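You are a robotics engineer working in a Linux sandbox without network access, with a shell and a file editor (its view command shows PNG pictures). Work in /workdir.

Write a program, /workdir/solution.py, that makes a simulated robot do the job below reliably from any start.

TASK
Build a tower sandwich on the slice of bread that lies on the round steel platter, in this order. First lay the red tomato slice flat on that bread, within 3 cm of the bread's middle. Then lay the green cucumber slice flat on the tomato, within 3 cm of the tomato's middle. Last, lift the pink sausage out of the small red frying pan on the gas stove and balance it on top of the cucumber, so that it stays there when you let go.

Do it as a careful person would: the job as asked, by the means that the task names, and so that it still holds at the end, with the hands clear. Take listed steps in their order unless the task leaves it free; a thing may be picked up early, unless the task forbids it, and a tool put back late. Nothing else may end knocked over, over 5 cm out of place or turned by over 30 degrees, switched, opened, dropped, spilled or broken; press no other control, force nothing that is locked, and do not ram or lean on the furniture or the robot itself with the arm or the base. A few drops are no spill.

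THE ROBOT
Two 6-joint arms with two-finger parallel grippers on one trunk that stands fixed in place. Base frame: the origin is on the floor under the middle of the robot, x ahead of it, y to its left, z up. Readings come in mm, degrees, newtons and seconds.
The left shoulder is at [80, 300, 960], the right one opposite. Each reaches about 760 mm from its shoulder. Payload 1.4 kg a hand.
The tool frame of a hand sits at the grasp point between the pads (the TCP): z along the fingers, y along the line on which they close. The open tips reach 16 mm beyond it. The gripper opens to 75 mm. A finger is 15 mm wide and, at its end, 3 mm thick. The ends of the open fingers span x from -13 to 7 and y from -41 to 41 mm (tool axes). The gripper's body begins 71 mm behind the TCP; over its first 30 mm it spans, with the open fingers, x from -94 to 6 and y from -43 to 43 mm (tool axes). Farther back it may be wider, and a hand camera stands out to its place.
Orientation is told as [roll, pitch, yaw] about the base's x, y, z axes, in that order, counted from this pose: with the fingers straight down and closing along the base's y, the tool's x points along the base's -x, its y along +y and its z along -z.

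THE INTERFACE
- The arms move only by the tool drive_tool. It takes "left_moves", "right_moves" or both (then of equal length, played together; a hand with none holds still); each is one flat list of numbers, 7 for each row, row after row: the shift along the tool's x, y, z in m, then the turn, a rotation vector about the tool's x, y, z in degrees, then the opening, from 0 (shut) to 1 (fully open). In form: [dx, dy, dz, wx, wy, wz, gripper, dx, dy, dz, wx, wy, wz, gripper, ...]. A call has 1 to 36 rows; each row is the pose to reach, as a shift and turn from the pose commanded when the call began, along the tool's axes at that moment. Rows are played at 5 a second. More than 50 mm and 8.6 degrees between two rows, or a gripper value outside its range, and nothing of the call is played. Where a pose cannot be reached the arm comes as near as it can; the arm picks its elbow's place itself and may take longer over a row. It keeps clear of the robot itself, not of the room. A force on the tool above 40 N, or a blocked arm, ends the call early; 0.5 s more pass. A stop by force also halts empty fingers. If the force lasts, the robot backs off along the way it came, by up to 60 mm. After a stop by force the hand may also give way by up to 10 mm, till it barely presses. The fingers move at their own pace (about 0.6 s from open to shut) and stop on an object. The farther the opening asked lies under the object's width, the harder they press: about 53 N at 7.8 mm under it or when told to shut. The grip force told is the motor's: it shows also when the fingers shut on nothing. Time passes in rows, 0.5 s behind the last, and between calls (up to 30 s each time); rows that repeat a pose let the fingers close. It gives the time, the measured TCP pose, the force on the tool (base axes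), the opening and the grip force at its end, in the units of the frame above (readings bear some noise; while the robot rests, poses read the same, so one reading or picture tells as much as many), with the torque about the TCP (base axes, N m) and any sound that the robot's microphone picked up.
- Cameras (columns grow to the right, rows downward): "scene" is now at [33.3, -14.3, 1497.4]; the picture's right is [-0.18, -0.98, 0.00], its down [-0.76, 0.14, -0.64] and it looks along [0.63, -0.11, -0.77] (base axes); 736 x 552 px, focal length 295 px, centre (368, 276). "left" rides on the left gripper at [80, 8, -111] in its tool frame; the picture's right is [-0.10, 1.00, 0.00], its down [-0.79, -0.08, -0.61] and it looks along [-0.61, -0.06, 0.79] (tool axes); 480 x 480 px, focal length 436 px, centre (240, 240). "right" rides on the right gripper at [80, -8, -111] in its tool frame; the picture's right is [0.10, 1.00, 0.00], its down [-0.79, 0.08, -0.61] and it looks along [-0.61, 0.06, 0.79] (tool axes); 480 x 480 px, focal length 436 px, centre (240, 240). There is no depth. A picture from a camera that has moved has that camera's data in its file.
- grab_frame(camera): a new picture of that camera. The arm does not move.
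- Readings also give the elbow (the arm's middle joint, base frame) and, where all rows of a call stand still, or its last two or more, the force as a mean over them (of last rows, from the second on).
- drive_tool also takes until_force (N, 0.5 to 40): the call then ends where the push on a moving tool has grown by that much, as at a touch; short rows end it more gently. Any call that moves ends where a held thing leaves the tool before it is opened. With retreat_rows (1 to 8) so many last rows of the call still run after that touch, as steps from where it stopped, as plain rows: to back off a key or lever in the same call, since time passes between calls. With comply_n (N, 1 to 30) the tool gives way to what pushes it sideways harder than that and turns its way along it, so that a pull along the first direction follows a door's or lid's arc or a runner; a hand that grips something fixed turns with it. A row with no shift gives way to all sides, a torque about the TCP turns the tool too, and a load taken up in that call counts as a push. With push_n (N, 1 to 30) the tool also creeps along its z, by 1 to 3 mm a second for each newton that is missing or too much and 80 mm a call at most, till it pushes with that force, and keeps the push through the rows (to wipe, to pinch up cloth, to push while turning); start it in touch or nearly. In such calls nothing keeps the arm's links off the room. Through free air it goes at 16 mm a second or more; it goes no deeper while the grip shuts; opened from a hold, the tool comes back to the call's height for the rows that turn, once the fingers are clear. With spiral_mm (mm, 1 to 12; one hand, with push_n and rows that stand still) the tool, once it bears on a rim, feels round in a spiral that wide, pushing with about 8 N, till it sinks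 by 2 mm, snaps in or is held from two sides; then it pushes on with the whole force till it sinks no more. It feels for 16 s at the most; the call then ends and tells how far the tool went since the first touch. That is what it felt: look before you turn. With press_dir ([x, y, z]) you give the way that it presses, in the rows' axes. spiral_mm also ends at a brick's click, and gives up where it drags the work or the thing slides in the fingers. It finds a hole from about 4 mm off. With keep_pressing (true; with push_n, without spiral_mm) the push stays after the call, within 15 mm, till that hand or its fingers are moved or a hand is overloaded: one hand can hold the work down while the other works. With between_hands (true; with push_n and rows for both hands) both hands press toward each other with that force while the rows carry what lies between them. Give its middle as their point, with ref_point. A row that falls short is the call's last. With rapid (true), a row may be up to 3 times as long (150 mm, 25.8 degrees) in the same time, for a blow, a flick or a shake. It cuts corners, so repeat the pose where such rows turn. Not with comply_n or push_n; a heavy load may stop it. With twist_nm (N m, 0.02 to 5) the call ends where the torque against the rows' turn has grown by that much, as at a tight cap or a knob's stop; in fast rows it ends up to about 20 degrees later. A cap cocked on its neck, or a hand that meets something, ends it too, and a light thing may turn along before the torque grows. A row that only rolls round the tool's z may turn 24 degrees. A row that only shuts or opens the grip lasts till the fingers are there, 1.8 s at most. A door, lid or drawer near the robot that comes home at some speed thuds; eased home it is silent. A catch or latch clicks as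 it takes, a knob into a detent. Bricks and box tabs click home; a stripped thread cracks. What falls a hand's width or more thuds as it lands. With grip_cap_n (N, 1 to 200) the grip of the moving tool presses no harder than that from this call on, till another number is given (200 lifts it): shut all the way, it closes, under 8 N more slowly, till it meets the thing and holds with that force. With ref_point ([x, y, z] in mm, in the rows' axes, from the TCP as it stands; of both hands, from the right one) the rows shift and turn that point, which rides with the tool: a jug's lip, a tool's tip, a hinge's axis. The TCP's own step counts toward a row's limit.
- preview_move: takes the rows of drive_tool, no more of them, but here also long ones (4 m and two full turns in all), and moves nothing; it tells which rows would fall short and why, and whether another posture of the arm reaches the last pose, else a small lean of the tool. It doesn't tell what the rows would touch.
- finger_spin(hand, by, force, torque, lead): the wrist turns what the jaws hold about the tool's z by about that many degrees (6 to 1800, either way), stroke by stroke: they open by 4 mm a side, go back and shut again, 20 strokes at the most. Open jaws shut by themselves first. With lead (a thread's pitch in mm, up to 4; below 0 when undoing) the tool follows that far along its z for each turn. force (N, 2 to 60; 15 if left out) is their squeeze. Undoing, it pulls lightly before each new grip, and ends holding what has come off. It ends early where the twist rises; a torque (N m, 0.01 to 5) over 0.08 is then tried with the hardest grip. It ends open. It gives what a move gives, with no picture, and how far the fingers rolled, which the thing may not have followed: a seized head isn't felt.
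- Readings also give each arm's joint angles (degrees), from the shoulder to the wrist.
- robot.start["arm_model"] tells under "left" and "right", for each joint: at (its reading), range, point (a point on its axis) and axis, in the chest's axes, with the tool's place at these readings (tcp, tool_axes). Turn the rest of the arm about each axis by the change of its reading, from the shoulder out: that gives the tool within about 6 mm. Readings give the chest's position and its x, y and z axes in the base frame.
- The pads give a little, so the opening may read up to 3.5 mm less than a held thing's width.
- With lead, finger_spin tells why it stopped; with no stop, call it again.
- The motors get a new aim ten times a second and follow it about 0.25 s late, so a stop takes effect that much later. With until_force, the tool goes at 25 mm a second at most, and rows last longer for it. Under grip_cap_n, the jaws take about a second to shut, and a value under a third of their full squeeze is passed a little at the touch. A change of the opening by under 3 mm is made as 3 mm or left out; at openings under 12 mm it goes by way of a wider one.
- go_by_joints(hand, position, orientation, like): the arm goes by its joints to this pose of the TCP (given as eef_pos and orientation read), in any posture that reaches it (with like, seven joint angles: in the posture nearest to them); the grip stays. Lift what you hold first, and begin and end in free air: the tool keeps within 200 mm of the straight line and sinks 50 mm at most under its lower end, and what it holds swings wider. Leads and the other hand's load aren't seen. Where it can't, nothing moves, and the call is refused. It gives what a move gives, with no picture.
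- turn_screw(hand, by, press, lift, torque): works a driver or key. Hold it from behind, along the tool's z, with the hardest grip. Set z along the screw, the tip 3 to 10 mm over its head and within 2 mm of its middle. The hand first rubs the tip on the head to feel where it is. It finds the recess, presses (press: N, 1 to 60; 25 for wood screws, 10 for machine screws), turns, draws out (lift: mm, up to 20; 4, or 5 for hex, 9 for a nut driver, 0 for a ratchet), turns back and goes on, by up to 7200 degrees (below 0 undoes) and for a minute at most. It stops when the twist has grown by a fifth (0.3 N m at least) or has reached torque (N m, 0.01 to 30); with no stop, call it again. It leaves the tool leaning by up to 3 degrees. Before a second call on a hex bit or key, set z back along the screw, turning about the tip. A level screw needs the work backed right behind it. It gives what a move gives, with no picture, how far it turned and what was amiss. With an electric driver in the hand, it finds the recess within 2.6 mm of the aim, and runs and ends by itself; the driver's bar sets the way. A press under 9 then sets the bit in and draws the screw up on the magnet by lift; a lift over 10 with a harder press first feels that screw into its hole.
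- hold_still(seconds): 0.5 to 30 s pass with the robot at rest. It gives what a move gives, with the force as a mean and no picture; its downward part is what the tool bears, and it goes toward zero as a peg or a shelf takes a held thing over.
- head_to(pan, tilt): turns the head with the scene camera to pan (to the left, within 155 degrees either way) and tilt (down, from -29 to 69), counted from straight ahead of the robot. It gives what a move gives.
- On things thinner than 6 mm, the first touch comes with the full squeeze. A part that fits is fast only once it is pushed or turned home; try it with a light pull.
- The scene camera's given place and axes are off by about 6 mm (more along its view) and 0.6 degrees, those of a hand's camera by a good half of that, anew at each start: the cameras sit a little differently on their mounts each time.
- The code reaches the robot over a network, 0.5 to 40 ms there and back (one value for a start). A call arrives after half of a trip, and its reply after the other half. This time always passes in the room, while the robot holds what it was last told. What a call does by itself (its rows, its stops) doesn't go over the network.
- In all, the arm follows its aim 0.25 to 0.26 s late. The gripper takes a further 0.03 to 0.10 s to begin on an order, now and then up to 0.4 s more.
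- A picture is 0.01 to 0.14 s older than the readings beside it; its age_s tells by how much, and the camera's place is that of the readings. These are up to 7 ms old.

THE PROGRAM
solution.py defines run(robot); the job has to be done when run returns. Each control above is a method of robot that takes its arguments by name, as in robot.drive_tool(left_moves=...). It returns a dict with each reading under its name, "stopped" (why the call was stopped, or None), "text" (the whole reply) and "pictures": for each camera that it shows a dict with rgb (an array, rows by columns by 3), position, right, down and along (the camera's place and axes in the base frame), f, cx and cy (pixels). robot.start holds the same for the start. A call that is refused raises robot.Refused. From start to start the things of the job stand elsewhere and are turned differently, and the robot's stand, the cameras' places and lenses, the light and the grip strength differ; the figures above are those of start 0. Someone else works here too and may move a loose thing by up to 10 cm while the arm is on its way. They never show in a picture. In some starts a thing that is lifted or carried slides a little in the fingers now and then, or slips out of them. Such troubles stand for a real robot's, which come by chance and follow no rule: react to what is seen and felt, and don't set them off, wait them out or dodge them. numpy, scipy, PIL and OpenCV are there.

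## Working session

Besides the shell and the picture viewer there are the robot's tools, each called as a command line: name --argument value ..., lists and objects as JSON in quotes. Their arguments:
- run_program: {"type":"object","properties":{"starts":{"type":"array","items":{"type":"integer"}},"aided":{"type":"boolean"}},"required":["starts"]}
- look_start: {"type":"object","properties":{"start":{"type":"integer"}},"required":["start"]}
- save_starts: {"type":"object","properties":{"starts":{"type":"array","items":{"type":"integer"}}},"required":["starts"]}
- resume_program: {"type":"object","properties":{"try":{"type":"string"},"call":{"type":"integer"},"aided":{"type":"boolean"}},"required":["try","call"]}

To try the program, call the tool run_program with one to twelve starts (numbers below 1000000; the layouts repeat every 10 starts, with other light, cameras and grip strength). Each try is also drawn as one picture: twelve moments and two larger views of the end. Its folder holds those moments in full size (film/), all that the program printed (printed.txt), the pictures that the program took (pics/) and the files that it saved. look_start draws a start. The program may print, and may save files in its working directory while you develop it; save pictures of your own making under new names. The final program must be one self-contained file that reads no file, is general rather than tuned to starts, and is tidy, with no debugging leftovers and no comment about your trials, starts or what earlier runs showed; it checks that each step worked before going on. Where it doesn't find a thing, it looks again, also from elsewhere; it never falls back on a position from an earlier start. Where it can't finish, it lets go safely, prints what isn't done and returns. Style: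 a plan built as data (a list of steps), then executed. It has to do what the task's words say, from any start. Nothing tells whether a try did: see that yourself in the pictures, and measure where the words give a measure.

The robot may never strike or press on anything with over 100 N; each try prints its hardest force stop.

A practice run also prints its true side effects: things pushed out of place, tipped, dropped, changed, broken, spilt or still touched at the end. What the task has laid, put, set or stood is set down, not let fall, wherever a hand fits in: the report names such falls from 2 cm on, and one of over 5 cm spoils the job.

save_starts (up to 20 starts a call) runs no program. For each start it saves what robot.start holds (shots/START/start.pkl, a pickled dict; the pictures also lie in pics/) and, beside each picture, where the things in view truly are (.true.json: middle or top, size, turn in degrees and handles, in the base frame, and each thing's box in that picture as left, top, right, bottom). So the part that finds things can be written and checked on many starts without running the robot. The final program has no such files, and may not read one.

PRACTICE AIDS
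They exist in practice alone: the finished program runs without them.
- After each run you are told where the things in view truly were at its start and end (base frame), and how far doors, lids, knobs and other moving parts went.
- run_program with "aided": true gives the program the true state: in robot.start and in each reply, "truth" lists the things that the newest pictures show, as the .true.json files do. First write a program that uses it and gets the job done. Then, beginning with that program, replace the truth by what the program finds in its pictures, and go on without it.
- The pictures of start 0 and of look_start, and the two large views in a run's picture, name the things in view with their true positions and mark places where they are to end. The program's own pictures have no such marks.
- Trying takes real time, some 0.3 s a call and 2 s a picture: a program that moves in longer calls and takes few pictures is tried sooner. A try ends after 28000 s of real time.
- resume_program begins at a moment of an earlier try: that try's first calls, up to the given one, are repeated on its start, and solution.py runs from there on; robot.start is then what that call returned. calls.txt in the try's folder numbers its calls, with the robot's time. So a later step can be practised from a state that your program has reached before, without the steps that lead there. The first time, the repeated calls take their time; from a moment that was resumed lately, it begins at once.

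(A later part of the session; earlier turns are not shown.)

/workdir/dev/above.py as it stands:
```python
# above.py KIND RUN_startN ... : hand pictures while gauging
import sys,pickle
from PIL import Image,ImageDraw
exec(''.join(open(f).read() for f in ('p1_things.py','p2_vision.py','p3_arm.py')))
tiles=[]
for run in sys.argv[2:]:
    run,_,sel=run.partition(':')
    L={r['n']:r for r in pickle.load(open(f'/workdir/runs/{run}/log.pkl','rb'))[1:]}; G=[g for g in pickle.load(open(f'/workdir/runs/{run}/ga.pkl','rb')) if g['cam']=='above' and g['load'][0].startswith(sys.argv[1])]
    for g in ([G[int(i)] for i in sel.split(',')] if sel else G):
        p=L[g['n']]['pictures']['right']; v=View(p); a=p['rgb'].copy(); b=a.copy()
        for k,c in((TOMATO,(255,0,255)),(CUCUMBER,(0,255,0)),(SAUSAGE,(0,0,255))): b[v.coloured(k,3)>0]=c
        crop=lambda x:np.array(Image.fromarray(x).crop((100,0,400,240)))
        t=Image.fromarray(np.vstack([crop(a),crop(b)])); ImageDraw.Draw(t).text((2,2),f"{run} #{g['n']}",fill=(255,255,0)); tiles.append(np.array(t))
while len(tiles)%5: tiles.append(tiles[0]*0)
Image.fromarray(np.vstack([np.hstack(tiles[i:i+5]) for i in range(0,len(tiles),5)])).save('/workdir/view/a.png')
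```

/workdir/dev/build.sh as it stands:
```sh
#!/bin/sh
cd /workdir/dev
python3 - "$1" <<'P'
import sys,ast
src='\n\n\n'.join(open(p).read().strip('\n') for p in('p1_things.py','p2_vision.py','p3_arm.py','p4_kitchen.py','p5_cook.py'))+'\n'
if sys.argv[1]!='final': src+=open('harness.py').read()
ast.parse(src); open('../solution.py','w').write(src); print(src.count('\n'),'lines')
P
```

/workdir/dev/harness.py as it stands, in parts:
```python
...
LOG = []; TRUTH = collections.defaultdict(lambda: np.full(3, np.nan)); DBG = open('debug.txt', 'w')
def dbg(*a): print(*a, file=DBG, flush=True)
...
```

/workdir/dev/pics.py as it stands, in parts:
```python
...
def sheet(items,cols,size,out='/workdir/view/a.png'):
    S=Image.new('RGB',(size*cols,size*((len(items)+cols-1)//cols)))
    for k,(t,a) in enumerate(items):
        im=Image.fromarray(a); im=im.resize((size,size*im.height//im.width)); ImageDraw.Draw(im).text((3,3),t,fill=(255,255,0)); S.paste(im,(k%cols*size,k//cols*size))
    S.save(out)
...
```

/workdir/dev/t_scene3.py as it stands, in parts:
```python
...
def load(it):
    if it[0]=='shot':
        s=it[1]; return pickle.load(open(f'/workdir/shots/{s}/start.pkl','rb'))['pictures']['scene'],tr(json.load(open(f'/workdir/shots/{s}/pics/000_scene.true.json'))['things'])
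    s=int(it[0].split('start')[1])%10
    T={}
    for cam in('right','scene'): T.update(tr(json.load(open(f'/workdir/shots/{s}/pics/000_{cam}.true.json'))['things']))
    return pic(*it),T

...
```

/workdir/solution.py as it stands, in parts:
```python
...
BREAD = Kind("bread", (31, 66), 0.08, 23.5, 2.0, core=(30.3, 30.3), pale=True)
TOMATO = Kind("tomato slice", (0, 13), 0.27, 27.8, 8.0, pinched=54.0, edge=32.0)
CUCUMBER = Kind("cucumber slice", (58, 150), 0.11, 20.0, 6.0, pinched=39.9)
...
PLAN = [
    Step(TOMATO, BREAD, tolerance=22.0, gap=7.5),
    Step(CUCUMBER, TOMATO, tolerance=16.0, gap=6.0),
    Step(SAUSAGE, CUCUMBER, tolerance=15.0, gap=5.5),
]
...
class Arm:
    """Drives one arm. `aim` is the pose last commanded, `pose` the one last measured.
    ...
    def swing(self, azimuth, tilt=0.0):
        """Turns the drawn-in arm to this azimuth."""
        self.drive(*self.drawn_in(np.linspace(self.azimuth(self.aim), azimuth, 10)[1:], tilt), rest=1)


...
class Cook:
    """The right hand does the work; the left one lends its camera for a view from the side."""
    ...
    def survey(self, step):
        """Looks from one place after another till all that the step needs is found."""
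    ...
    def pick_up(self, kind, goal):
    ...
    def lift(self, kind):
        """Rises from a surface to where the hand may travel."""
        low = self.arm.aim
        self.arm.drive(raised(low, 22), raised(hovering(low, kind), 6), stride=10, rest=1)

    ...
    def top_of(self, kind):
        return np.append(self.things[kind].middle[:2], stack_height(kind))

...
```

run_program --starts '[1000,1001,1002,1003,1004,1005,1006,1007,1008,1009]'

```text
start 1000: the program ran to its end; ended at 218 s after 164 calls; force stops 0; side effects: none; picture: runs/052_start1000/film.png
truly, at the start (base frame, mm): slice of tomato middle [410.0, -439.0, 804.0], turned 165.0 degrees; slice of bread middle [468.0, -27.0, 824.0]; slice of cucumber middle [420.0, -220.0, 817.0], turned 180.0 degrees; chopping board middle [463.0, -88.0, 807.0], turned 180.0 degrees; steel platter middle [468.0, -25.0, 825.0], turned 180.0 degrees; right press dial middle [611.0, -115.0, 864.0], turned to 0.0 degrees (shut 0.0, open 240.0); left press dial middle [611.0, 150.0, 864.0], turned to 0.0 degrees (shut 0.0, open 240.0); drip tray middle [629.0, 46.0, 915.0], turned 180.0 degrees
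truly, at the end (base frame, mm): slice of tomato middle [469.0, -26.0, 834.0], turned -140.0 degrees; slice of bread middle [468.0, -27.0, 824.0]; slice of cucumber middle [466.0, -27.0, 841.0], turned 172.0 degrees; sausage middle [467.0, -28.0, 854.0]; jug lid middle [452.0, -680.0, 980.0], turned 180.0 degrees; drink jug middle [452.0, -680.0, 883.0], turned 180.0 degrees
truly, parts that move: right press dial turns from 0 (shut) to 240 (open) degrees: 0 at the start, 0 to 0 on the way, 0 at the end; left press dial turns from 0 (shut) to 240 (open) degrees: 0 at the start, 0 to 0 on the way, 0 at the end; left press lid turns from 0 (shut) to 42 (open) degrees: 17.5 at the start, 17.5 to 17.5 on the way, 17.5 at the end; cartridge lever slides from 0 (shut) to 30 (open) mm: 30 at the start, 30 to 30 on the way, 30 at the end; stove knob turns from 0 (shut) to 150 (open) degrees: 0 at the start, 0 to 0 on the way, 0 at the end; right press lid turns from 0 (shut) to 42 (open) degrees: 20.5 at the start, 20.5 to 20.5 on the way, 20.5 at the end; cartridge cover turns from 0 (shut) to 92 (open) degrees: -0 at the start, -0 to -0 on the way, -0 at the end
The tomato slice lies on the bread.
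The cucumber slice lies on the tomato slice.
The sausage lies on the cucumber slice.

start 1001: the program ran to its end; ended at 231 s after 165 calls; force stops 0; side effects: none; picture: runs/052_start1001/film.png
truly, at the start (base frame, mm): slice of tomato middle [452.0, -552.0, 804.0], turned 112.0 degrees; slice of bread middle [468.0, -27.0, 824.0]; slice of cucumber middle [420.0, -220.0, 817.0], turned 180.0 degrees; sausage middle [738.0, -348.0, 903.0]; steel platter middle [468.0, -25.0, 825.0], turned 180.0 degrees; chopping board middle [463.0, -88.0, 807.0], turned 180.0 degrees; drip tray middle [629.0, 46.0, 915.0], turned 180.0 degrees; right press dial middle [611.0, -115.0, 864.0], turned to 0.0 degrees (shut 0.0, open 240.0); red frying pan middle [651.0, -320.0, 920.0], turned 174.0 degrees
truly, at the end (base frame, mm): slice of tomato middle [471.0, -27.0, 834.0], turned -134.0 degrees; slice of bread middle [468.0, -27.0, 824.0]; slice of cucumber middle [468.0, -31.0, 841.0], turned 175.0 degrees; sausage middle [468.0, -26.0, 855.0]; jug lid middle [452.0, -680.0, 980.0], turned 180.0 degrees; drink jug middle [452.0, -680.0, 883.0], turned 180.0 degrees
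truly, parts that move: right press dial turns from 0 (shut) to 240 (open) degrees: 0 at the start, 0 to 0 on the way, 0 at the end; left press dial turns from 0 (shut) to 240 (open) degrees: 0 at the start, 0 to 0 on the way, 0 at the end; left press lid turns from 0 (shut) to 42 (open) degrees: 17.5 at the start, 17.5 to 17.5 on the way, 17.5 at the end; stove knob turns from 0 (shut) to 150 (open) degrees: 0 at the start, 0 to 0 on the way, 0 at the end; cartridge lever slides from 0 (shut) to 30 (open) mm: 30 at the start, 30 to 30 on the way, 30 at the end; griddle dial turns from 0 (shut) to 240 (open) degrees: 0 at the start, 0 to 0 on the way, 0 at the end; cartridge cover turns from 0 (shut) to 92 (open) degrees: -0 at the start, -0 to -0 on the way, -0 at the end; right press lid turns from 0 (shut) to 42 (open) degrees: 20.5 at the start, 20.5 to 20.5 on the way, 20.5 at the end
The tomato slice lies on the bread.
The cucumber slice lies on the tomato slice.
The sausage lies on the cucumber slice.

start 1002: the program ran to its end; ended at 311 s after 214 calls; force stops 0; side effects: cucumber broken; picture: runs/052_start1002/film.png
truly, at the start (base frame, mm): slice of tomato middle [363.0, -488.0, 804.0], turned 42.0 degrees; slice of bread middle [368.0, -27.0, 824.0]; slice of cucumber middle [320.0, -220.0, 817.0], turned 180.0 degrees; sausage middle [638.0, -348.0, 903.0]; left press dial middle [511.0, 150.0, 864.0], turned to 0.0 degrees (shut 0.0, open 240.0); chopping board middle [363.0, -88.0, 807.0], turned 180.0 degrees; red frying pan middle [551.0, -320.0, 920.0], turned 174.0 degrees; right press dial middle [511.0, -115.0, 864.0], turned to 0.0 degrees (shut 0.0, open 240.0); steel platter middle [368.0, -25.0, 825.0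], turned 180.0 degrees; drip tray middle [529.0, 46.0, 915.0], turned 180.0 degrees; slice of bread middle [618.0, 113.0, 1004.0]; slice of bread middle [619.0, 114.0, 991.0]; slice of bread middle [619.0, 113.0, 979.0]; slice of bread middle [619.0, 113.0, 966.0]; stove knob middle [504.0, -575.0, 846.0], turned to 0.0 degrees (shut 0.0, open 150.0); gas stove middle [651.0, -429.0, 844.0], turned 180.0 degrees
truly, at the end (base frame, mm): slice of tomato middle [369.0, -26.0, 834.0], turned 115.0 degrees; slice of bread middle [368.0, -27.0, 824.0]; slice of cucumber middle [369.0, -27.0, 841.0], turned -176.0 degrees; sausage middle [373.0, -30.0, 854.0]; jug lid middle [352.0, -680.0, 980.0], turned 180.0 degrees; drink jug middle [352.0, -680.0, 883.0], turned 180.0 degrees; right counter drawer middle [404.0, 647.0, 676.0], slid to 0.0 (shut 0.0, open 380.0)
truly, parts that move: left press dial turns from 0 (shut) to 240 (open) degrees: 0 at the start, 0 to 0 on the way, 0 at the end; right press dial turns from 0 (shut) to 240 (open) degrees: 0 at the start, 0 to 0 on the way, 0 at the end; stove knob turns from 0 (shut) to 150 (open) degrees: 0 at the start, 0 to 0 on the way, 0 at the end; right counter drawer slides from 0 (shut) to 380 (open) mm: 0 at the start, 0 to 0 on the way, 0 at the end; cartridge cover turns from 0 (shut) to 92 (open) degrees: -0 at the start, -0 to -0 on the way, -0 at the end; left press lid turns from 0 (shut) to 42 (open) degrees: 17.5 at the start, 17.5 to 17.5 on the way, 17.5 at the end; cartridge lever slides from 0 (shut) to 30 (open) mm: 30 at the start, 30 to 30 on the way, 30 at the end; right press lid turns from 0 (shut) to 42 (open) degrees: 20.5 at the start, 20.5 to 20.5 on the way, 20.5 at the end
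The tomato slice lies on the bread.
The cucumber slice lies on the tomato slice.
Trouble with the sausage: the sausage slipped out of the hand.
The sausage lies on the cucumber slice.

start 1003: the program ran to its end; ended at 271 s after 192 calls; force stops 0; side effects: none; picture: runs/052_start1003/film.png
truly, at the start (base frame, mm): slice of tomato middle [360.0, -377.0, 804.0], turned 162.0 degrees; slice of bread middle [368.0, -27.0, 824.0]; slice of cucumber middle [320.0, -220.0, 817.0], turned 180.0 degrees; sausage middle [638.0, -348.0, 903.0]; steel platter middle [368.0, -25.0, 825.0], turned 180.0 degrees; chopping board middle [363.0, -88.0, 807.0], turned 180.0 degrees; drip tray middle [529.0, 46.0, 915.0], turned 180.0 degrees; left press dial middle [511.0, 150.0, 864.0], turned to 0.0 degrees (shut 0.0, open 240.0); right press dial middle [511.0, -115.0, 864.0], turned to 0.0 degrees (shut 0.0, open 240.0); red frying pan middle [551.0, -320.0, 920.0], turned 174.0 degrees; stove knob middle [504.0, -575.0, 846.0], turned to 0.0 degrees (shut 0.0, open 150.0); gas stove middle [651.0, -429.0, 844.0], turned 180.0 degrees; drink jug middle [352.0, -680.0, 883.0], turned 180.0 degrees
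truly, at the end (base frame, mm): slice of tomato middle [354.0, -13.0, 834.0], turned -90.0 degrees; slice of bread middle [355.0, -13.0, 824.0]; slice of cucumber middle [357.0, -12.0, 841.0], turned 162.0 degrees; sausage middle [355.0, -7.0, 855.0]; jug lid middle [352.0, -680.0, 980.0], turned 180.0 degrees; drink jug middle [352.0, -680.0, 883.0], turned 180.0 degrees; right counter drawer middle [404.0, 647.0, 676.0], slid to 0.0 (shut 0.0, open 380.0)
truly, parts that move: left press dial turns from 0 (shut) to 240 (open) degrees: 0 at the start, 0 to 0 on the way, 0 at the end; right press dial turns from 0 (shut) to 240 (open) degrees: 0 at the start, 0 to 0 on the way, 0 at the end; stove knob turns from 0 (shut) to 150 (open) degrees: 0 at the start, 0 to 0 on the way, 0 at the end; right counter drawer slides from 0 (shut) to 380 (open) mm: 0 at the start, 0 to 0 on the way, 0 at the end; left press lid turns from 0 (shut) to 42 (open) degrees: 17.5 at the start, 17.5 to 17.5 on the way, 17.5 at the end; cartridge lever slides from 0 (shut) to 30 (open) mm: 30 at the start, 30 to 30 on the way, 30 at the end; right press lid turns from 0 (shut) to 42 (open) degrees: 20.5 at the start, 20.5 to 20.5 on the way, 20.5 at the end; cartridge cover turns from 0 (shut) to 92 (open) degrees: -0 at the start, -0 to -0 on the way, -0 at the end
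Trouble with the tomato slice: the tomato slice slipped out of the hand.
The tomato slice lies on the bread.
The cucumber slice lies on the tomato slice.
The sausage lies on the cucumber slice.

start 1004: the program ran to its end; ended at 218 s after 156 calls; force stops 0; side effects: none; picture: runs/052_start1004/film.png
truly, at the start (base frame, mm): slice of tomato middle [491.0, -456.0, 804.0], turned -46.0 degrees; slice of bread middle [468.0, 23.0, 824.0]; slice of cucumber middle [420.0, -170.0, 817.0], turned 180.0 degrees; sausage middle [738.0, -298.0, 903.0]; jug lid middle [452.0, -630.0, 980.0], turned 180.0 degrees; steel platter middle [468.0, 25.0, 825.0], turned 180.0 degrees; chopping board middle [463.0, -38.0, 807.0], turned 180.0 degrees; drink jug middle [452.0, -630.0, 883.0], turned 180.0 degrees; drip tray middle [629.0, 96.0, 915.0], turned 180.0 degrees; right press dial middle [611.0, -65.0, 864.0], turned to 0.0 degrees (shut 0.0, open 240.0); stove knob middle [604.0, -525.0, 846.0], turned to 0.0 degrees (shut 0.0, open 150.0); griddle dial middle [553.0, -745.0, 925.0], turned to 0.0 degrees (shut 0.0, open 240.0); cartridge lever middle [605.0, -457.0, 828.0], slid to 30.0 (shut 0.0, open 30.0); milk pan middle [585.0, -710.0, 1077.0], turned -176.0 degrees
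truly, at the end (base frame, mm): slice of tomato middle [466.0, 22.0, 834.0], turned 11.0 degrees; slice of bread middle [468.0, 23.0, 824.0]; slice of cucumber middle [464.0, 22.0, 841.0], turned 168.0 degrees; sausage middle [460.0, 24.0, 855.0]; jug lid middle [452.0, -630.0, 980.0], turned 180.0 degrees; drink jug middle [452.0, -630.0, 883.0], turned 180.0 degrees
truly, parts that move: right press dial turns from 0 (shut) to 240 (open) degrees: 0 at the start, 0 to 0 on the way, 0 at the end; stove knob turns from 0 (shut) to 150 (open) degrees: 0 at the start, 0 to 0 on the way, 0 at the end; griddle dial turns from 0 (shut) to 240 (open) degrees: 0 at the start, 0 to 0 on the way, 0 at the end; cartridge lever slides from 0 (shut) to 30 (open) mm: 30 at the start, 30 to 30 on the way, 30 at the end; left press dial turns from 0 (shut) to 240 (open) degrees: 0 at the start, 0 to 0 on the way, 0 at the end; left press lid turns from 0 (shut) to 42 (open) degrees: 17.5 at the start, 17.5 to 17.5 on the way, 17.5 at the end; cartridge cover turns from 0 (shut) to 92 (open) degrees: -0 at the start, -0 to -0 on the way, -0 at the end; right press lid turns from 0 (shut) to 42 (open) degrees: 20.5 at the start, 20.5 to 20.5 on the way, 20.5 at the end
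The tomato slice lies on the bread.
The cucumber slice lies on the tomato slice.
The sausage lies on the cucumber slice.

start 1005: the program ran to its end; ended at 438 s after 250 calls; force stops 2, the hardest at 40 N; side effects: none; picture: runs/052_start1005/film.png
truly, at the start (base frame, mm): slice of tomato middle [412.0, -505.0, 804.0], turned -79.0 degrees; slice of bread middle [468.0, -27.0, 824.0]; slice of cucumber middle [420.0, -220.0, 817.0], turned 180.0 degrees; sausage middle [738.0, -348.0, 903.0]; chopping board middle [463.0, -88.0, 807.0], turned 180.0 degrees; steel platter middle [468.0, -25.0, 825.0], turned 180.0 degrees; right press dial middle [611.0, -115.0, 864.0], turned to 0.0 degrees (shut 0.0, open 240.0); left press dial middle [611.0, 150.0, 864.0], turned to 0.0 degrees (shut 0.0, open 240.0); red frying pan middle [651.0, -320.0, 920.0], turned 174.0 degrees; drip tray middle [629.0, 46.0, 915.0], turned 180.0 degrees; cartridge lever middle [605.0, -507.0, 828.0], slid to 30.0 (shut 0.0, open 30.0)
truly, at the end (base frame, mm): slice of tomato middle [473.0, -27.0, 834.0], turned -13.0 degrees; slice of bread middle [468.0, -27.0, 824.0]; slice of cucumber middle [473.0, -28.0, 841.0], turned 171.0 degrees; sausage middle [474.0, -27.0, 855.0]; jug lid middle [452.0, -680.0, 980.0], turned 180.0 degrees; drink jug middle [452.0, -680.0, 883.0], turned 180.0 degrees
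truly, parts that move: right press dial turns from 0 (shut) to 240 (open) degrees: 0 at the start, 0 to 0 on the way, 0 at the end; left press dial turns from 0 (shut) to 240 (open) degrees: 0 at the start, 0 to 0 on the way, 0 at the end; cartridge lever slides from 0 (shut) to 30 (open) mm: 30 at the start, 30 to 30 on the way, 30 at the end; left press lid turns from 0 (shut) to 42 (open) degrees: 17.5 at the start, 17.5 to 17.5 on the way, 17.5 at the end; stove knob turns from 0 (shut) to 150 (open) degrees: 0 at the start, 0 to 0 on the way, 0 at the end; right press lid turns from 0 (shut) to 42 (open) degrees: 20.5 at the start, 20.5 to 20.5 on the way, 20.5 at the end; cartridge cover turns from 0 (shut) to 92 (open) degrees: -0 at the start, -0 to -0 on the way, -0 at the end
The tomato slice lies on the bread.
The cucumber slice lies on the tomato slice.
Trouble with the sausage: stopped in row 2 (right hand): the force on the tool passed its limit at 40 N (the readings are from after the stop).
Trouble with the sausage: the hand camera has no view of the sausage.
Trouble with the sausage: the hand camera has no view of the sausage.
Trouble with the sausage: the hand has no way to take the sausage where it lies.
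Trouble with the sausage: the hand has no way to take the sausage where it lies.
Trouble with the sausage: the hand has no way to take the sausage where it lies.
Trouble with the sausage: the hand has no way to take the sausage where it lies.
Trouble with the sausage: the hand has no way to take the sausage where it lies.
The sausage lies on the cucumber slice.

start 1006: the program ran to its end; ended at 219 s after 159 calls; force stops 0; side effects: none; picture: runs/052_start1006/film.png
truly, at the start (base frame, mm): slice of tomato middle [381.0, -441.0, 804.0], turned -97.0 degrees; slice of bread middle [418.0, 24.0, 824.0]; slice of cucumber middle [370.0, -170.0, 817.0], turned -180.0 degrees; steel platter middle [418.0, 25.0, 825.0], turned -180.0 degrees; chopping board middle [413.0, -38.0, 807.0], turned -180.0 degrees; drip tray middle [578.0, 96.0, 915.0], turned -180.0 degrees; right press dial middle [561.0, -65.0, 864.0], turned to 0.0 degrees (shut 0.0, open 240.0); left press dial middle [561.0, 200.0, 864.0], turned to 0.0 degrees (shut 0.0, open 240.0); red frying pan middle [601.0, -270.0, 920.0], turned 174.0 degrees; slice of bread middle [667.0, 164.0, 1004.0]; cartridge lever middle [555.0, -456.0, 828.0], slid to 30.0 (shut 0.0, open 30.0)
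truly, at the end (base frame, mm): slice of tomato middle [418.0, 26.0, 834.0], turned -33.0 degrees; slice of bread middle [418.0, 24.0, 824.0]; slice of cucumber middle [416.0, 27.0, 841.0], turned -178.0 degrees; sausage middle [412.0, 32.0, 855.0]; jug lid middle [402.0, -630.0, 980.0], turned -180.0 degrees; drink jug middle [402.0, -630.0, 883.0], turned -180.0 degrees
truly, parts that move: right press dial turns from 0 (shut) to 240 (open) degrees: 0 at the start, 0 to 0 on the way, 0 at the end; left press dial turns from 0 (shut) to 240 (open) degrees: 0 at the start, 0 to 0 on the way, 0 at the end; cartridge lever slides from 0 (shut) to 30 (open) mm: 30 at the start, 30 to 30 on the way, 30 at the end; left press lid turns from 0 (shut) to 42 (open) degrees: 17.5 at the start, 17.5 to 17.5 on the way, 17.5 at the end; stove knob turns from 0 (shut) to 150 (open) degrees: 0 at the start, 0 to 0 on the way, 0 at the end; cartridge cover turns from 0 (shut) to 92 (open) degrees: -0 at the start, -0 to -0 on the way, -0 at the end; right press lid turns from 0 (shut) to 42 (open) degrees: 20.5 at the start, 20.5 to 20.5 on the way, 20.5 at the end; griddle dial turns from 0 (shut) to 240 (open) degrees: 0 at the start, 0 to 0 on the way, 0 at the end
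The tomato slice lies on the bread.
The cucumber slice lies on the tomato slice.
The sausage lies on the cucumber slice.

start 1007: the program ran to its end; ended at 223 s after 158 calls; force stops 0; side effects: none; picture: runs/052_start1007/film.png
truly, at the start (base frame, mm): slice of tomato middle [473.0, -439.0, 804.0], turned 19.0 degrees; slice of bread middle [418.0, 23.0, 824.0]; slice of cucumber middle [370.0, -170.0, 817.0], turned 180.0 degrees; sausage middle [688.0, -298.0, 903.0]; jug lid middle [402.0, -630.0, 980.0], turned 180.0 degrees; steel platter middle [418.0, 25.0, 825.0], turned 180.0 degrees; drink jug middle [402.0, -630.0, 883.0], turned 180.0 degrees; chopping board middle [413.0, -38.0, 807.0], turned 180.0 degrees; drip tray middle [579.0, 96.0, 915.0], turned 180.0 degrees; right press dial middle [561.0, -65.0, 864.0], turned to 0.0 degrees (shut 0.0, open 240.0); left press dial middle [561.0, 200.0, 864.0], turned to 0.0 degrees (shut 0.0, open 240.0); stove knob middle [554.0, -525.0, 846.0], turned to 0.0 degrees (shut 0.0, open 150.0); cartridge lever middle [555.0, -457.0, 828.0], slid to 30.0 (shut 0.0, open 30.0); griddle dial middle [503.0, -745.0, 925.0], turned to 0.0 degrees (shut 0.0, open 240.0); milk pan middle [535.0, -710.0, 1077.0], turned -176.0 degrees; steel dish middle [407.0, -805.0, 825.0], turned -160.0 degrees
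truly, at the end (base frame, mm): slice of tomato middle [418.0, 23.0, 834.0], turned 60.0 degrees; slice of bread middle [418.0, 23.0, 824.0]; slice of cucumber middle [412.0, 19.0, 841.0], turned 140.0 degrees; sausage middle [415.0, 18.0, 854.0]; jug lid middle [402.0, -630.0, 980.0], turned 180.0 degrees; drink jug middle [402.0, -630.0, 883.0], turned 180.0 degrees
truly, parts that move: right press dial turns from 0 (shut) to 240 (open) degrees: 0 at the start, 0 to 0 on the way, 0 at the end; left press dial turns from 0 (shut) to 240 (open) degrees: 0 at the start, 0 to 0 on the way, 0 at the end; stove knob turns from 0 (shut) to 150 (open) degrees: 0 at the start, 0 to 0 on the way, 0 at the end; cartridge lever slides from 0 (shut) to 30 (open) mm: 30 at the start, 30 to 30 on the way, 30 at the end; griddle dial turns from 0 (shut) to 240 (open) degrees: 0 at the start, 0 to 0 on the way, 0 at the end; left press lid turns from 0 (shut) to 42 (open) degrees: 17.5 at the start, 17.5 to 17.5 on the way, 17.5 at the end; cartridge cover turns from 0 (shut) to 92 (open) degrees: -0 at the start, -0 to -0 on the way, -0 at the end; right press lid turns from 0 (shut) to 42 (open) degrees: 20.5 at the start, 20.5 to 20.5 on the way, 20.5 at the end
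The tomato slice lies on the bread.
The cucumber slice lies on the tomato slice.
The sausage lies on the cucumber slice.

start 1008: the program ran to its end; ended at 217 s after 155 calls; force stops 0; side effects: none; picture: runs/052_start1008/film.png
truly, at the start (base frame, mm): slice of tomato middle [224.0, -364.0, 804.0], turned 73.0 degrees; slice of bread middle [318.0, 23.0, 824.0]; slice of cucumber middle [270.0, -170.0, 817.0], turned 180.0 degrees; sausage middle [588.0, -298.0, 903.0]; steel platter middle [318.0, 25.0, 825.0], turned 180.0 degrees; chopping board middle [313.0, -38.0, 807.0], turned 180.0 degrees; drip tray middle [479.0, 96.0, 915.0], turned 180.0 degrees; red frying pan middle [501.0, -270.0, 920.0], turned 174.0 degrees; right press dial middle [461.0, -65.0, 864.0], turned to 0.0 degrees (shut 0.0, open 240.0); left press dial middle [461.0, 200.0, 864.0], turned to 0.0 degrees (shut 0.0, open 240.0); gas stove middle [601.0, -379.0, 844.0], turned 180.0 degrees; stove knob middle [454.0, -525.0, 846.0], turned to 0.0 degrees (shut 0.0, open 150.0); right press lid middle [670.0, -28.0, 1058.0], turned to 20.5 degrees (shut 0.0, open 42.0); cartridge cover middle [600.0, -521.0, 883.0], turned to -0.0 degrees (shut 0.0, open 92.0); left press lid middle [667.0, 216.0, 1051.0], turned to 17.5 degrees (shut 0.0, open 42.0)
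truly, at the end (base frame, mm): slice of tomato middle [318.0, 21.0, 834.0], turned 127.0 degrees; slice of bread middle [319.0, 23.0, 824.0]; slice of cucumber middle [323.0, 29.0, 841.0], turned 156.0 degrees; sausage middle [322.0, 23.0, 854.0]; jug lid middle [302.0, -630.0, 980.0], turned 180.0 degrees; drink jug middle [302.0, -630.0, 883.0], turned 180.0 degrees; griddle dial middle [403.0, -745.0, 925.0], turned to 0.0 degrees (shut 0.0, open 240.0); stove knob middle [454.0, -525.0, 846.0], turned to 0.0 degrees (shut 0.0, open 150.0); steel dish middle [307.0, -805.0, 825.0], turned -160.0 degrees; steel dish middle [308.0, -805.0, 816.0], turned 180.0 degrees; cartridge lever middle [455.0, -457.0, 828.0], slid to 30.0 (shut 0.0, open 30.0); slice of bread middle [512.0, 587.0, 810.0]; milk pan middle [435.0, -710.0, 1077.0], turned -176.0 degrees
truly, parts that move: right press dial turns from 0 (shut) to 240 (open) degrees: 0 at the start, 0 to 0 on the way, 0 at the end; left press dial turns from 0 (shut) to 240 (open) degrees: 0 at the start, 0 to 0 on the way, 0 at the end; stove knob turns from 0 (shut) to 150 (open) degrees: 0 at the start, 0 to 0 on the way, 0 at the end; right press lid turns from 0 (shut) to 42 (open) degrees: 20.5 at the start, 20.5 to 20.5 on the way, 20.5 at the end; cartridge cover turns from 0 (shut) to 92 (open) degrees: -0 at the start, -0 to -0 on the way, -0 at the end; left press lid turns from 0 (shut) to 42 (open) degrees: 17.5 at the start, 17.5 to 17.5 on the way, 17.5 at the end; right counter drawer slides from 0 (shut) to 380 (open) mm: 0 at the start, 0 to 0 on the way, 0 at the end; griddle dial turns from 0 (shut) to 240 (open) degrees: 0 at the start, 0 to 0 on the way, 0 at the end
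The tomato slice lies on the bread.
The cucumber slice lies on the tomato slice.
The sausage lies on the cucumber slice.

start 1009: the program ran to its end; ended at 220 s after 157 calls; force stops 0; side effects: none; picture: runs/052_start1009/film.png
truly, at the start (base frame, mm): slice of tomato middle [343.0, -414.0, 804.0], turned 128.0 degrees; slice of bread middle [368.0, -27.0, 824.0]; slice of cucumber middle [320.0, -220.0, 817.0], turned 180.0 degrees; chopping board middle [363.0, -88.0, 807.0], turned 180.0 degrees; right press dial middle [511.0, -115.0, 864.0], turned to 0.0 degrees (shut 0.0, open 240.0); steel platter middle [368.0, -25.0, 825.0], turned 180.0 degrees; left press dial middle [511.0, 150.0, 864.0], turned to 0.0 degrees (shut 0.0, open 240.0); red frying pan middle [551.0, -320.0, 920.0], turned 174.0 degrees; drip tray middle [529.0, 46.0, 915.0], turned 180.0 degrees; slice of bread middle [618.0, 113.0, 1004.0]; slice of bread middle [619.0, 114.0, 991.0]; slice of bread middle [619.0, 113.0, 979.0]; slice of bread middle [619.0, 113.0, 966.0]; cartridge lever middle [505.0, -507.0, 828.0], slid to 30.0 (shut 0.0, open 30.0); gas stove middle [651.0, -429.0, 844.0], turned 180.0 degrees; slice of bread middle [562.0, 537.0, 810.0]
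truly, at the end (base frame, mm): slice of tomato middle [367.0, -24.0, 834.0], turned -141.0 degrees; slice of bread middle [369.0, -27.0, 824.0]; slice of cucumber middle [364.0, -24.0, 841.0], turned 154.0 degrees; sausage middle [359.0, -18.0, 855.0]; jug lid middle [352.0, -680.0, 980.0], turned 180.0 degrees; drink jug middle [352.0, -680.0, 883.0], turned 180.0 degrees; right counter drawer middle [404.0, 647.0, 676.0], slid to 0.0 (shut 0.0, open 380.0)
truly, parts that move: right press dial turns from 0 (shut) to 240 (open) degrees: 0 at the start, 0 to 0 on the way, 0 at the end; left press dial turns from 0 (shut) to 240 (open) degrees: 0 at the start, 0 to 0 on the way, 0 at the end; cartridge lever slides from 0 (shut) to 30 (open) mm: 30 at the start, 30 to 30 on the way, 30 at the end; right press lid turns from 0 (shut) to 42 (open) degrees: 20.5 at the start, 20.5 to 20.5 on the way, 20.5 at the end; stove knob turns from 0 (shut) to 150 (open) degrees: 0 at the start, 0 to 0 on the way, 0 at the end; right counter drawer slides from 0 (shut) to 380 (open) mm: 0 at the start, 0 to 0 on the way, 0 at the end; griddle dial turns from 0 (shut) to 240 (open) degrees: 0 at the start, 0 to 0 on the way, 0 at the end; cartridge cover turns from 0 (shut) to 92 (open) degrees: -0 at the start, -0 to -0 on the way, -0 at the end
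The tomato slice lies on the bread.
The cucumber slice lies on the tomato slice.
The sausage lies on the cucumber slice.
```

View /workdir/runs/052_start1002/film.png

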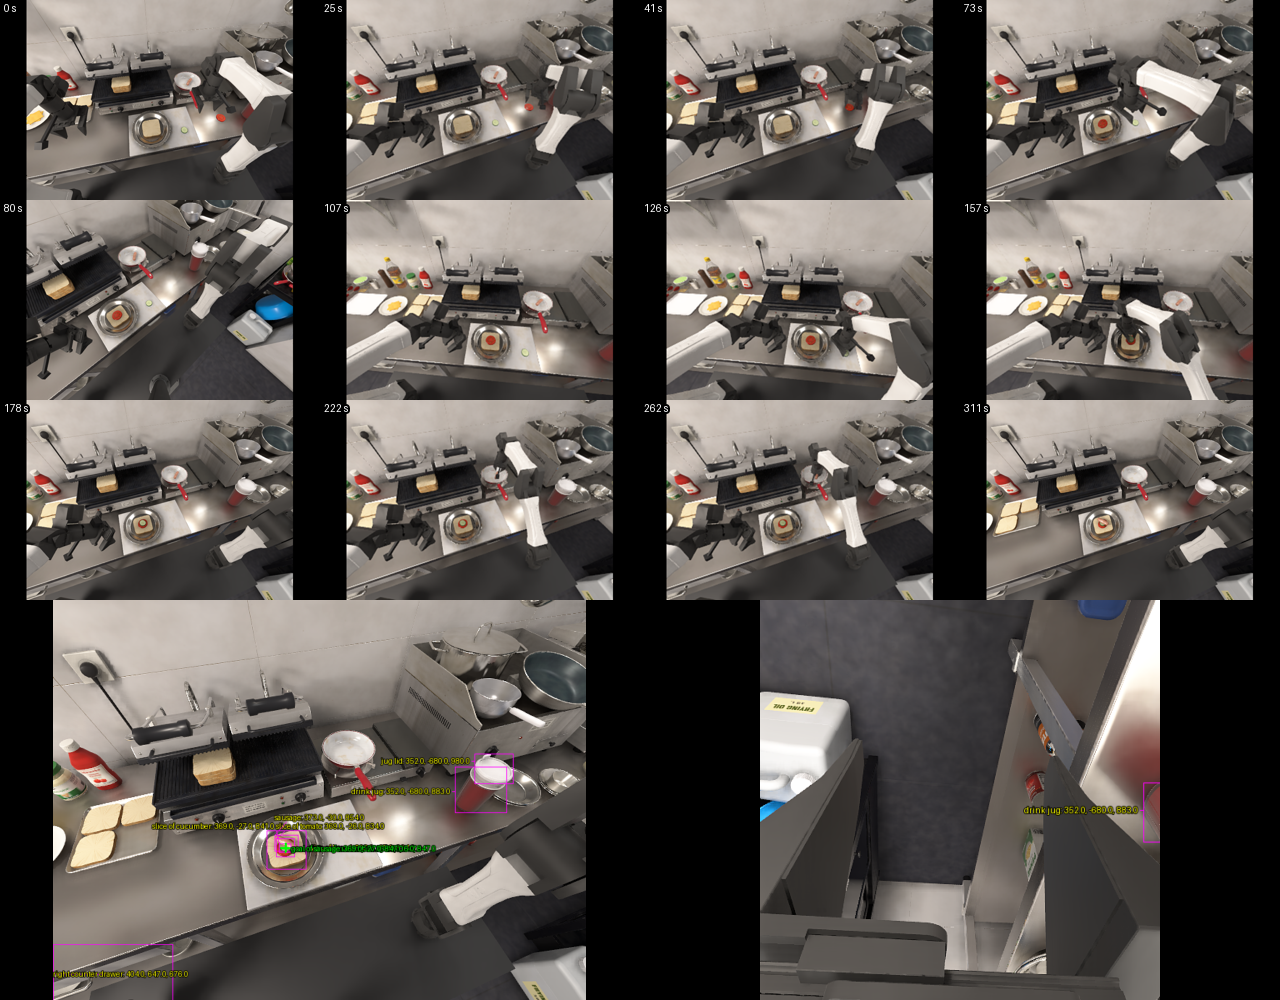

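```bash
cd /workdir/runs; cp ../solution.py ../dev/final_052.py; for s in 1002 1003 1005; do echo == $s; ls 052_start$s/pics | grep png | tr '\n' ' ' | sed 's/.png//g'; echo; done; grep -v "drive_tool$\|grab_frame$\|head_to$" 052_start1005/calls.txt | head; head -3 052_start1005/calls.txt; cat 052_start1002/pics/$(ls 052_start1002/pics | grep json | tail -1)
```

```text
== 1002
000_left 000_right 000_scene 005_scene 011_right 013_right 039_left 040_right 046_left 047_right 059_right 065_scene 067_scene 069_scene 073_right 076_right 083_right 085_right 119_left 120_right 121_right 131_left 132_right 147_right 152_scene 156_right 158_right 192_scene 195_right 198_right 219_left 220_right 222_right 228_left 229_right 242_right 
== 1003
000_left 000_right 000_scene 005_scene 011_right 013_right 055_scene 060_right 064_right 066_right 085_left 086_right 094_left 095_right 106_right 111_scene 114_right 117_right 139_left 140_right 141_right 150_left 151_right 163_right 168_scene 171_right 174_right 196_left 197_right 198_right 206_left 207_right 218_right 
== 1005
000_left 000_right 000_scene 005_scene 011_right 013_right 038_left 039_right 049_left 050_right 063_right 068_scene 072_right 074_right 097_left 098_right 099_right 107_left 108_right 120_right 125_scene 129_right 131_right 133_right 136_right 147_scene 150_right 159_scene 162_right 169_scene 172_right 175_right 182_scene 185_right 192_scene 195_right 197_right 199_right 202_right 208_scene 211_right 213_right 220_scene 223_right 225_right 232_scene 235_right 237_right 239_right 241_right 262_left 263_right 264_right 268_left 269_right 281_right 
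1 4.3 s drive_tool
2 8.8 s drive_tool
3 10.0 s head_to
{"position": [277.4, -118.5, 998.4], "right": [-0.7331, 0.6798, -0.0198], "down": [0.444, 0.5005, 0.7432], "along": [0.5152, 0.5361, -0.6687], "f": 436.1, "cx": 240.0, "cy": 240.0, "age_s": 0.022}
```

```bash
cd /workdir/dev; cat > pics2.py <<'P'
# pics2.py run cols size a-b ... : sheet from the saved pictures of a run
import sys,glob,numpy as np,pics
from PIL import Image
run=sys.argv[1]; sel=[(int(x.split('-')[0]),int(x.split('-')[-1])) for x in sys.argv[4:]]
it=[(f.split('/')[-1][:-4],np.array(Image.open(f).convert('RGB'))) for f in sorted(glob.glob(f'/workdir/runs/{run}/pics/*.png')) if any(a<=int(f.split('/')[-1][:3])<=b for a,b in sel)]
pics.sheet(it,int(sys.argv[2]),int(sys.argv[3]))
P
python3 pics2.py 052_start1002 4 380 65-67 83-85 120 132 147 158; awk '{printf "%s:%.1f%s ",$1,$2-p,($4=="drive_tool"?"":substr($4,1,1)); p=$2}' ../runs/052_start1002/calls.txt | cut -d' ' -f66-135
```

```text
66:0.7 67:5.6 68:0.0g 69:3.1 70:0.0g 71:1.0 72:0.7 73:0.7 74:0.8 75:0.7 76:0.7 77:0.8 78:0.7 79:0.7 80:0.8 81:0.7 82:0.7 83:1.4 84:1.1 85:1.1 86:1.4 87:1.2 88:1.1 89:1.1 90:1.2 91:1.1 92:1.1 93:1.2 94:1.1 95:1.7 96:1.2 97:1.1 98:1.1 99:3.5 100:0.0g 101:0.1g 102:0.1g 103:1.0 104:0.8 105:0.7 106:0.8 107:0.7 108:0.7 109:0.8 110:0.7 111:0.0g 112:0.1g 113:0.8 114:0.7 115:0.8 116:0.7 117:1.1 118:1.2 119:1.1 120:2.1 121:1.4 122:1.7 123:0.9 124:2.1 125:0.0g 126:3.6 127:4.3 128:1.3h 129:0.1g 130:1.3 131:8.8 132:0.0g 133:4.4 134:0.0g 135:2.9
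```

View /workdir/view/a.png

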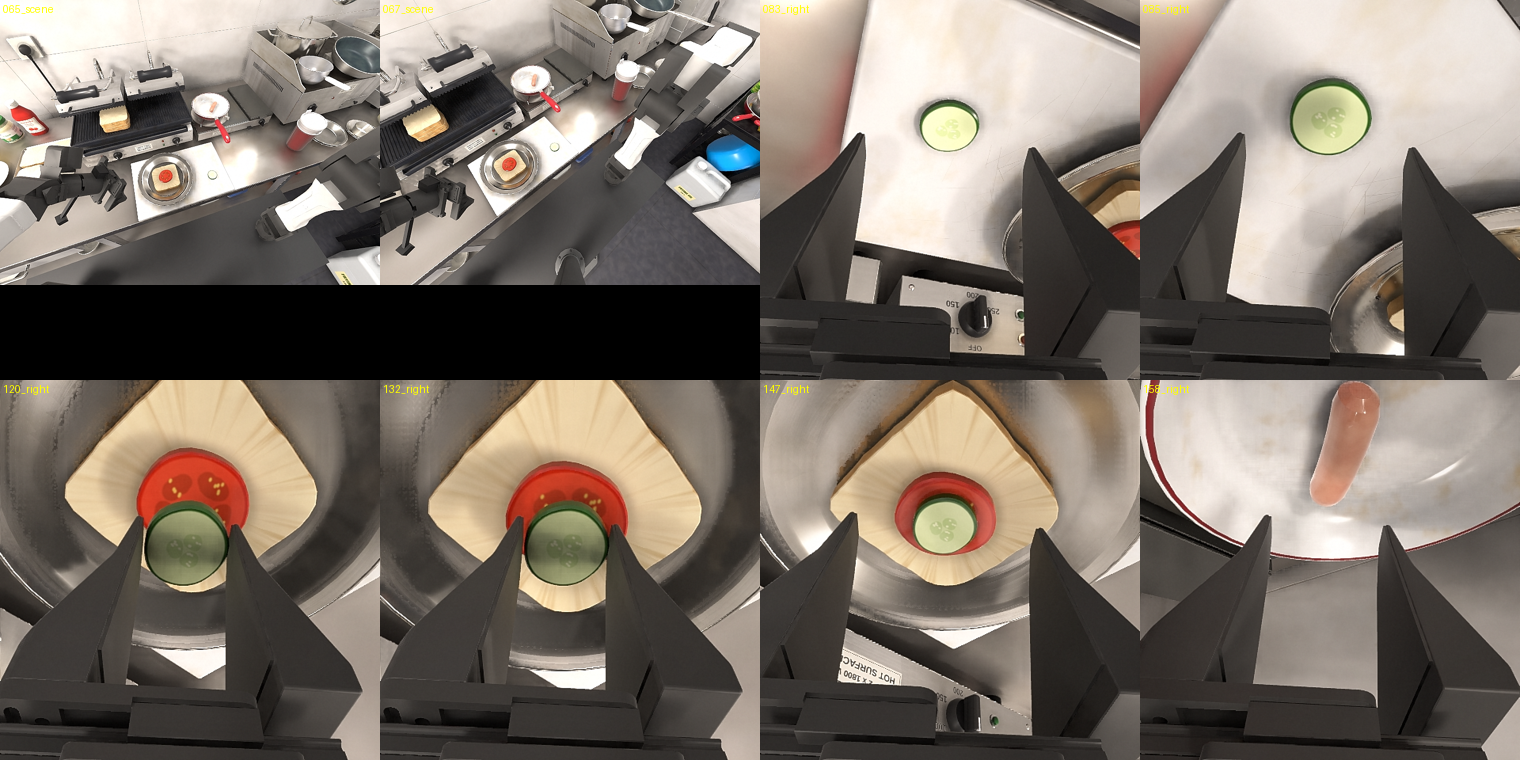

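```bash
cd /workdir/dev; python3 - <<'P'
import pickle,glob,numpy as np,collections
for d in sorted(glob.glob('/workdir/runs/05[01]_*')):
    L=pickle.load(open(d+'/log.pkl','rb'))[1:]
    i0=max(i for i,r in enumerate(L) if r['call']=='grab_frame')
    R=[r for r in L[i0+1:]]
    cl=[i for i,r in enumerate(R) if r['right_width']<41.2 and R[i-1]['right_width']>41.2]
    k=next(i for i in cl if R[i]['right_gripper_force']<0.5 and all(R[j]['right_gripper_force']<0.7 for j in [j for j in cl if j>i][:2]))
    print(d[-12:],' '.join(f"{R[i]['right_width']}/{R[i]['right_gripper_force']}:{R[i]['t']-R[i-1]['t']:.1f}{'!' if R[i]['stopped'] else ''}" for i in range(k-5,k+3)))
    print('    z,F',[(R[i]['right_eef_pos'][2],R[i]['right_ft_force'][2]) for i in range(k-2,k+2)], 'stops in free steps',sum(bool(r['stopped']) for r in R if r['right_width']>41.5),'long',sum(R[i]['t']-R[i-1]['t']>1.35 for i in range(14,len(R))),len(R))
print(R[k]['text'])
P
```

```text
050_start531 43.0/0.0:1.1 39.0/6.0:1.0! 39.0/6.0:1.1 48.0/0.1:1.1 45.0/0.0:1.2 39.5/0.0:1.0! 39.5/0.1:1.1 46.5/0.0:1.2
    z,F [(829.5, 0.6), (829.5, 0.1), (829.5, 0.0), (829.5, -0.1)] stops in free steps 0 long 13 241
050_start547 43.2/0.0:1.1 40.0/2.4:2.3 40.0/3.1:1.2 46.1/0.0:0.9 42.9/0.0:1.1 40.0/0.1:1.0! 40.0/0.0:1.2 47.0/0.0:1.1
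    z,F [(832.0, -0.3), (832.0, 0.7), (832.0, 0.3), (832.0, 0.1)] stops in free steps 0 long 14 239
050_start550 43.1/0.1:1.1 39.1/5.7:0.9! 39.1/5.5:1.1 46.2/0.1:0.9 43.1/0.1:1.1 39.7/0.1:3.3 39.7/0.1:1.1 46.5/0.0:1.1
    z,F [(830.1, 0.5), (830.1, -0.3), (830.1, 0.4), (830.1, -0.1)] stops in free steps 0 long 13 240
051_start560 46.4/0.0:0.9 43.3/0.0:0.9 40.3/2.8:0.7 46.0/0.0:0.9 42.9/0.2:0.9 39.5/0.1:0.9! 46.7/0.2:0.9 43.7/0.1:1.0
    z,F [(830.0, -0.4), (830.0, 0.1), (830.0, -0.5), (830.0, -0.4)] stops in free steps 0 long 1 157
051_start561 47.6/0.0:1.1 43.6/0.0:1.4 40.8/1.2:1.1 46.8/0.1:1.2 43.6/0.1:0.9 40.8/0.0:1.6 46.8/0.1:1.1 43.8/0.1:0.9
    z,F [(829.6, -0.2), (829.6, -0.5), (829.6, -0.9), (829.6, -0.3)] stops in free steps 0 long 3 52
051_start562 46.6/0.1:1.1 43.7/0.0:1.0 40.0/3.1:1.0! 45.9/0.1:1.0 42.2/0.1:0.9 40.3/0.1:1.7 46.2/0.0:1.1 42.2/0.0:0.9
    z,F [(830.6, 0.4), (830.6, -0.1), (830.6, 0.6), (830.6, 1.7)] stops in free steps 0 long 36 132
051_start567 46.9/0.1:1.1 42.8/0.1:1.0 40.2/1.9:1.1 46.2/0.0:1.0 42.1/0.0:0.9 40.3/0.1:1.6 46.3/0.0:1.2 42.3/0.0:0.9
    z,F [(832.6, -1.0), (832.6, 0.4), (832.6, -0.1), (832.6, 0.0)] stops in free steps 0 long 27 132
t: 77.0
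left_eef_pos: [146.8, 518.4, 1020.7]
left_orientation: [0.2, 0.0, 68.0]
left_ft_force: [0.2, 0.2, 0.0]
left_mean force: [0.15, 0.27, -0.12]
left_torque: [0.02, -0.02, 0.0]
left_width: 75.0
left_gripper_force: 0.1
left_joint angles: [-68.1, 2.0, 0.0, 93.3, 84.7, 90.2, -0.1]
left_elbow: [71.0, 327.0, 1223.9]
right_eef_pos: [372.1, -161.3, 832.6]
right_orientation: [-0.5, -12.7, 44.4]
right_ft_force: [1.4, 0.0, -0.1]
right_mean force: [0.34, 0.07, 0.11]
right_torque: [-0.01, 0.05, 0.01]
right_width: 40.3
right_gripper_force: 0.1
right_joint angles: [24.5, 21.1, 0.0, 113.5, 33.3, 86.2, -19.4]
right_elbow: [165.0, -252.1, 1206.0]
right joints allow a turn about the tool's z of: [140.0, -100.0]
chest position: [0.1, 0.1, 960.1]
chest axes: [[1.0, 0.0, 0.0], [0.0, 1.0, 0.0], [0.0, 0.0, 1.0]]
head pan, tilt: [-17.9, 52.1]
```

```bash
cd /workdir/dev; cat > exp_close.py <<'P'

class Done(Exception): pass
def _pinch(arm, kind):
    def go(ws, **k):
        t = LOG[-1]['t']
        r = arm.robot.drive_tool(right_moves=[x for w in ws for x in [0, 0, 0, 0, 0, 0, w / 75]], **k)
        return r['right_width'], r['right_gripper_force'], '!' if r['stopped'] else '', r['t'] - t
    go([52] * 2)
    name, pre, ws, k = SCHED; out = []; none = 0
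    for n in range(120):
        for w in pre: go([w] * 2, **k)
        w, f, s, t = go(ws, **k)
        out.append(f'{w}/{f:.0f}{s}' + (f'({t:.1f})' if t > 0.2 * len(ws) + 0.85 else '')); none = none + 1 if f < 0.45 or w < 37 else 0
        if none >= 4: break
    dbg('EXP', name, len(out), ' '.join(out[:12]), '...', ' '.join(out[-8:]))
    go([60] * 2); arm.opening = 60
    raise Done
Arm.pinch = _pinch
def _run(robot):
    cook = Cook(robot); cook.left_arm.swing(cook.PARKED_LEFT)
    cook.survey(PLAN[0])
    global SCHED
    layout = np.abs(np.array([[410, -439], [452, -552], [363, -488], [360, -377], [491, -456], [412, -505], [381, -441], [473, -439], [224, -364], [343, -414]]) - TRUTH[TOMATO][:2]).sum(axis=1).argmin()
    SCHED = SCHEDS[layout]
    try: cook.pick_up(CUCUMBER, cook.top_of(BREAD))
    except Done: cook.lift(CUCUMBER)
P
./build.sh; cat exp_close.py >> ../solution.py; cat >> ../solution.py <<'P'
SCHEDS = {0: ('cap4 shut', [50], [0] * 8, dict(grip_cap_n=4)), 2: ('cap2 shut', [50], [0] * 8, dict(grip_cap_n=2)),
          3: ('50->40.3', [50], [40.3] * 3, {}), 4: ('44.5->41.2', [47.7, 44.5], [41.2] * 3, {}),
          6: ('50->39', [50], [39] * 3, {}), 7: ('cap8 shut', [50], [0] * 8, dict(grip_cap_n=7))}
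P
```

```text
1381 lines
```

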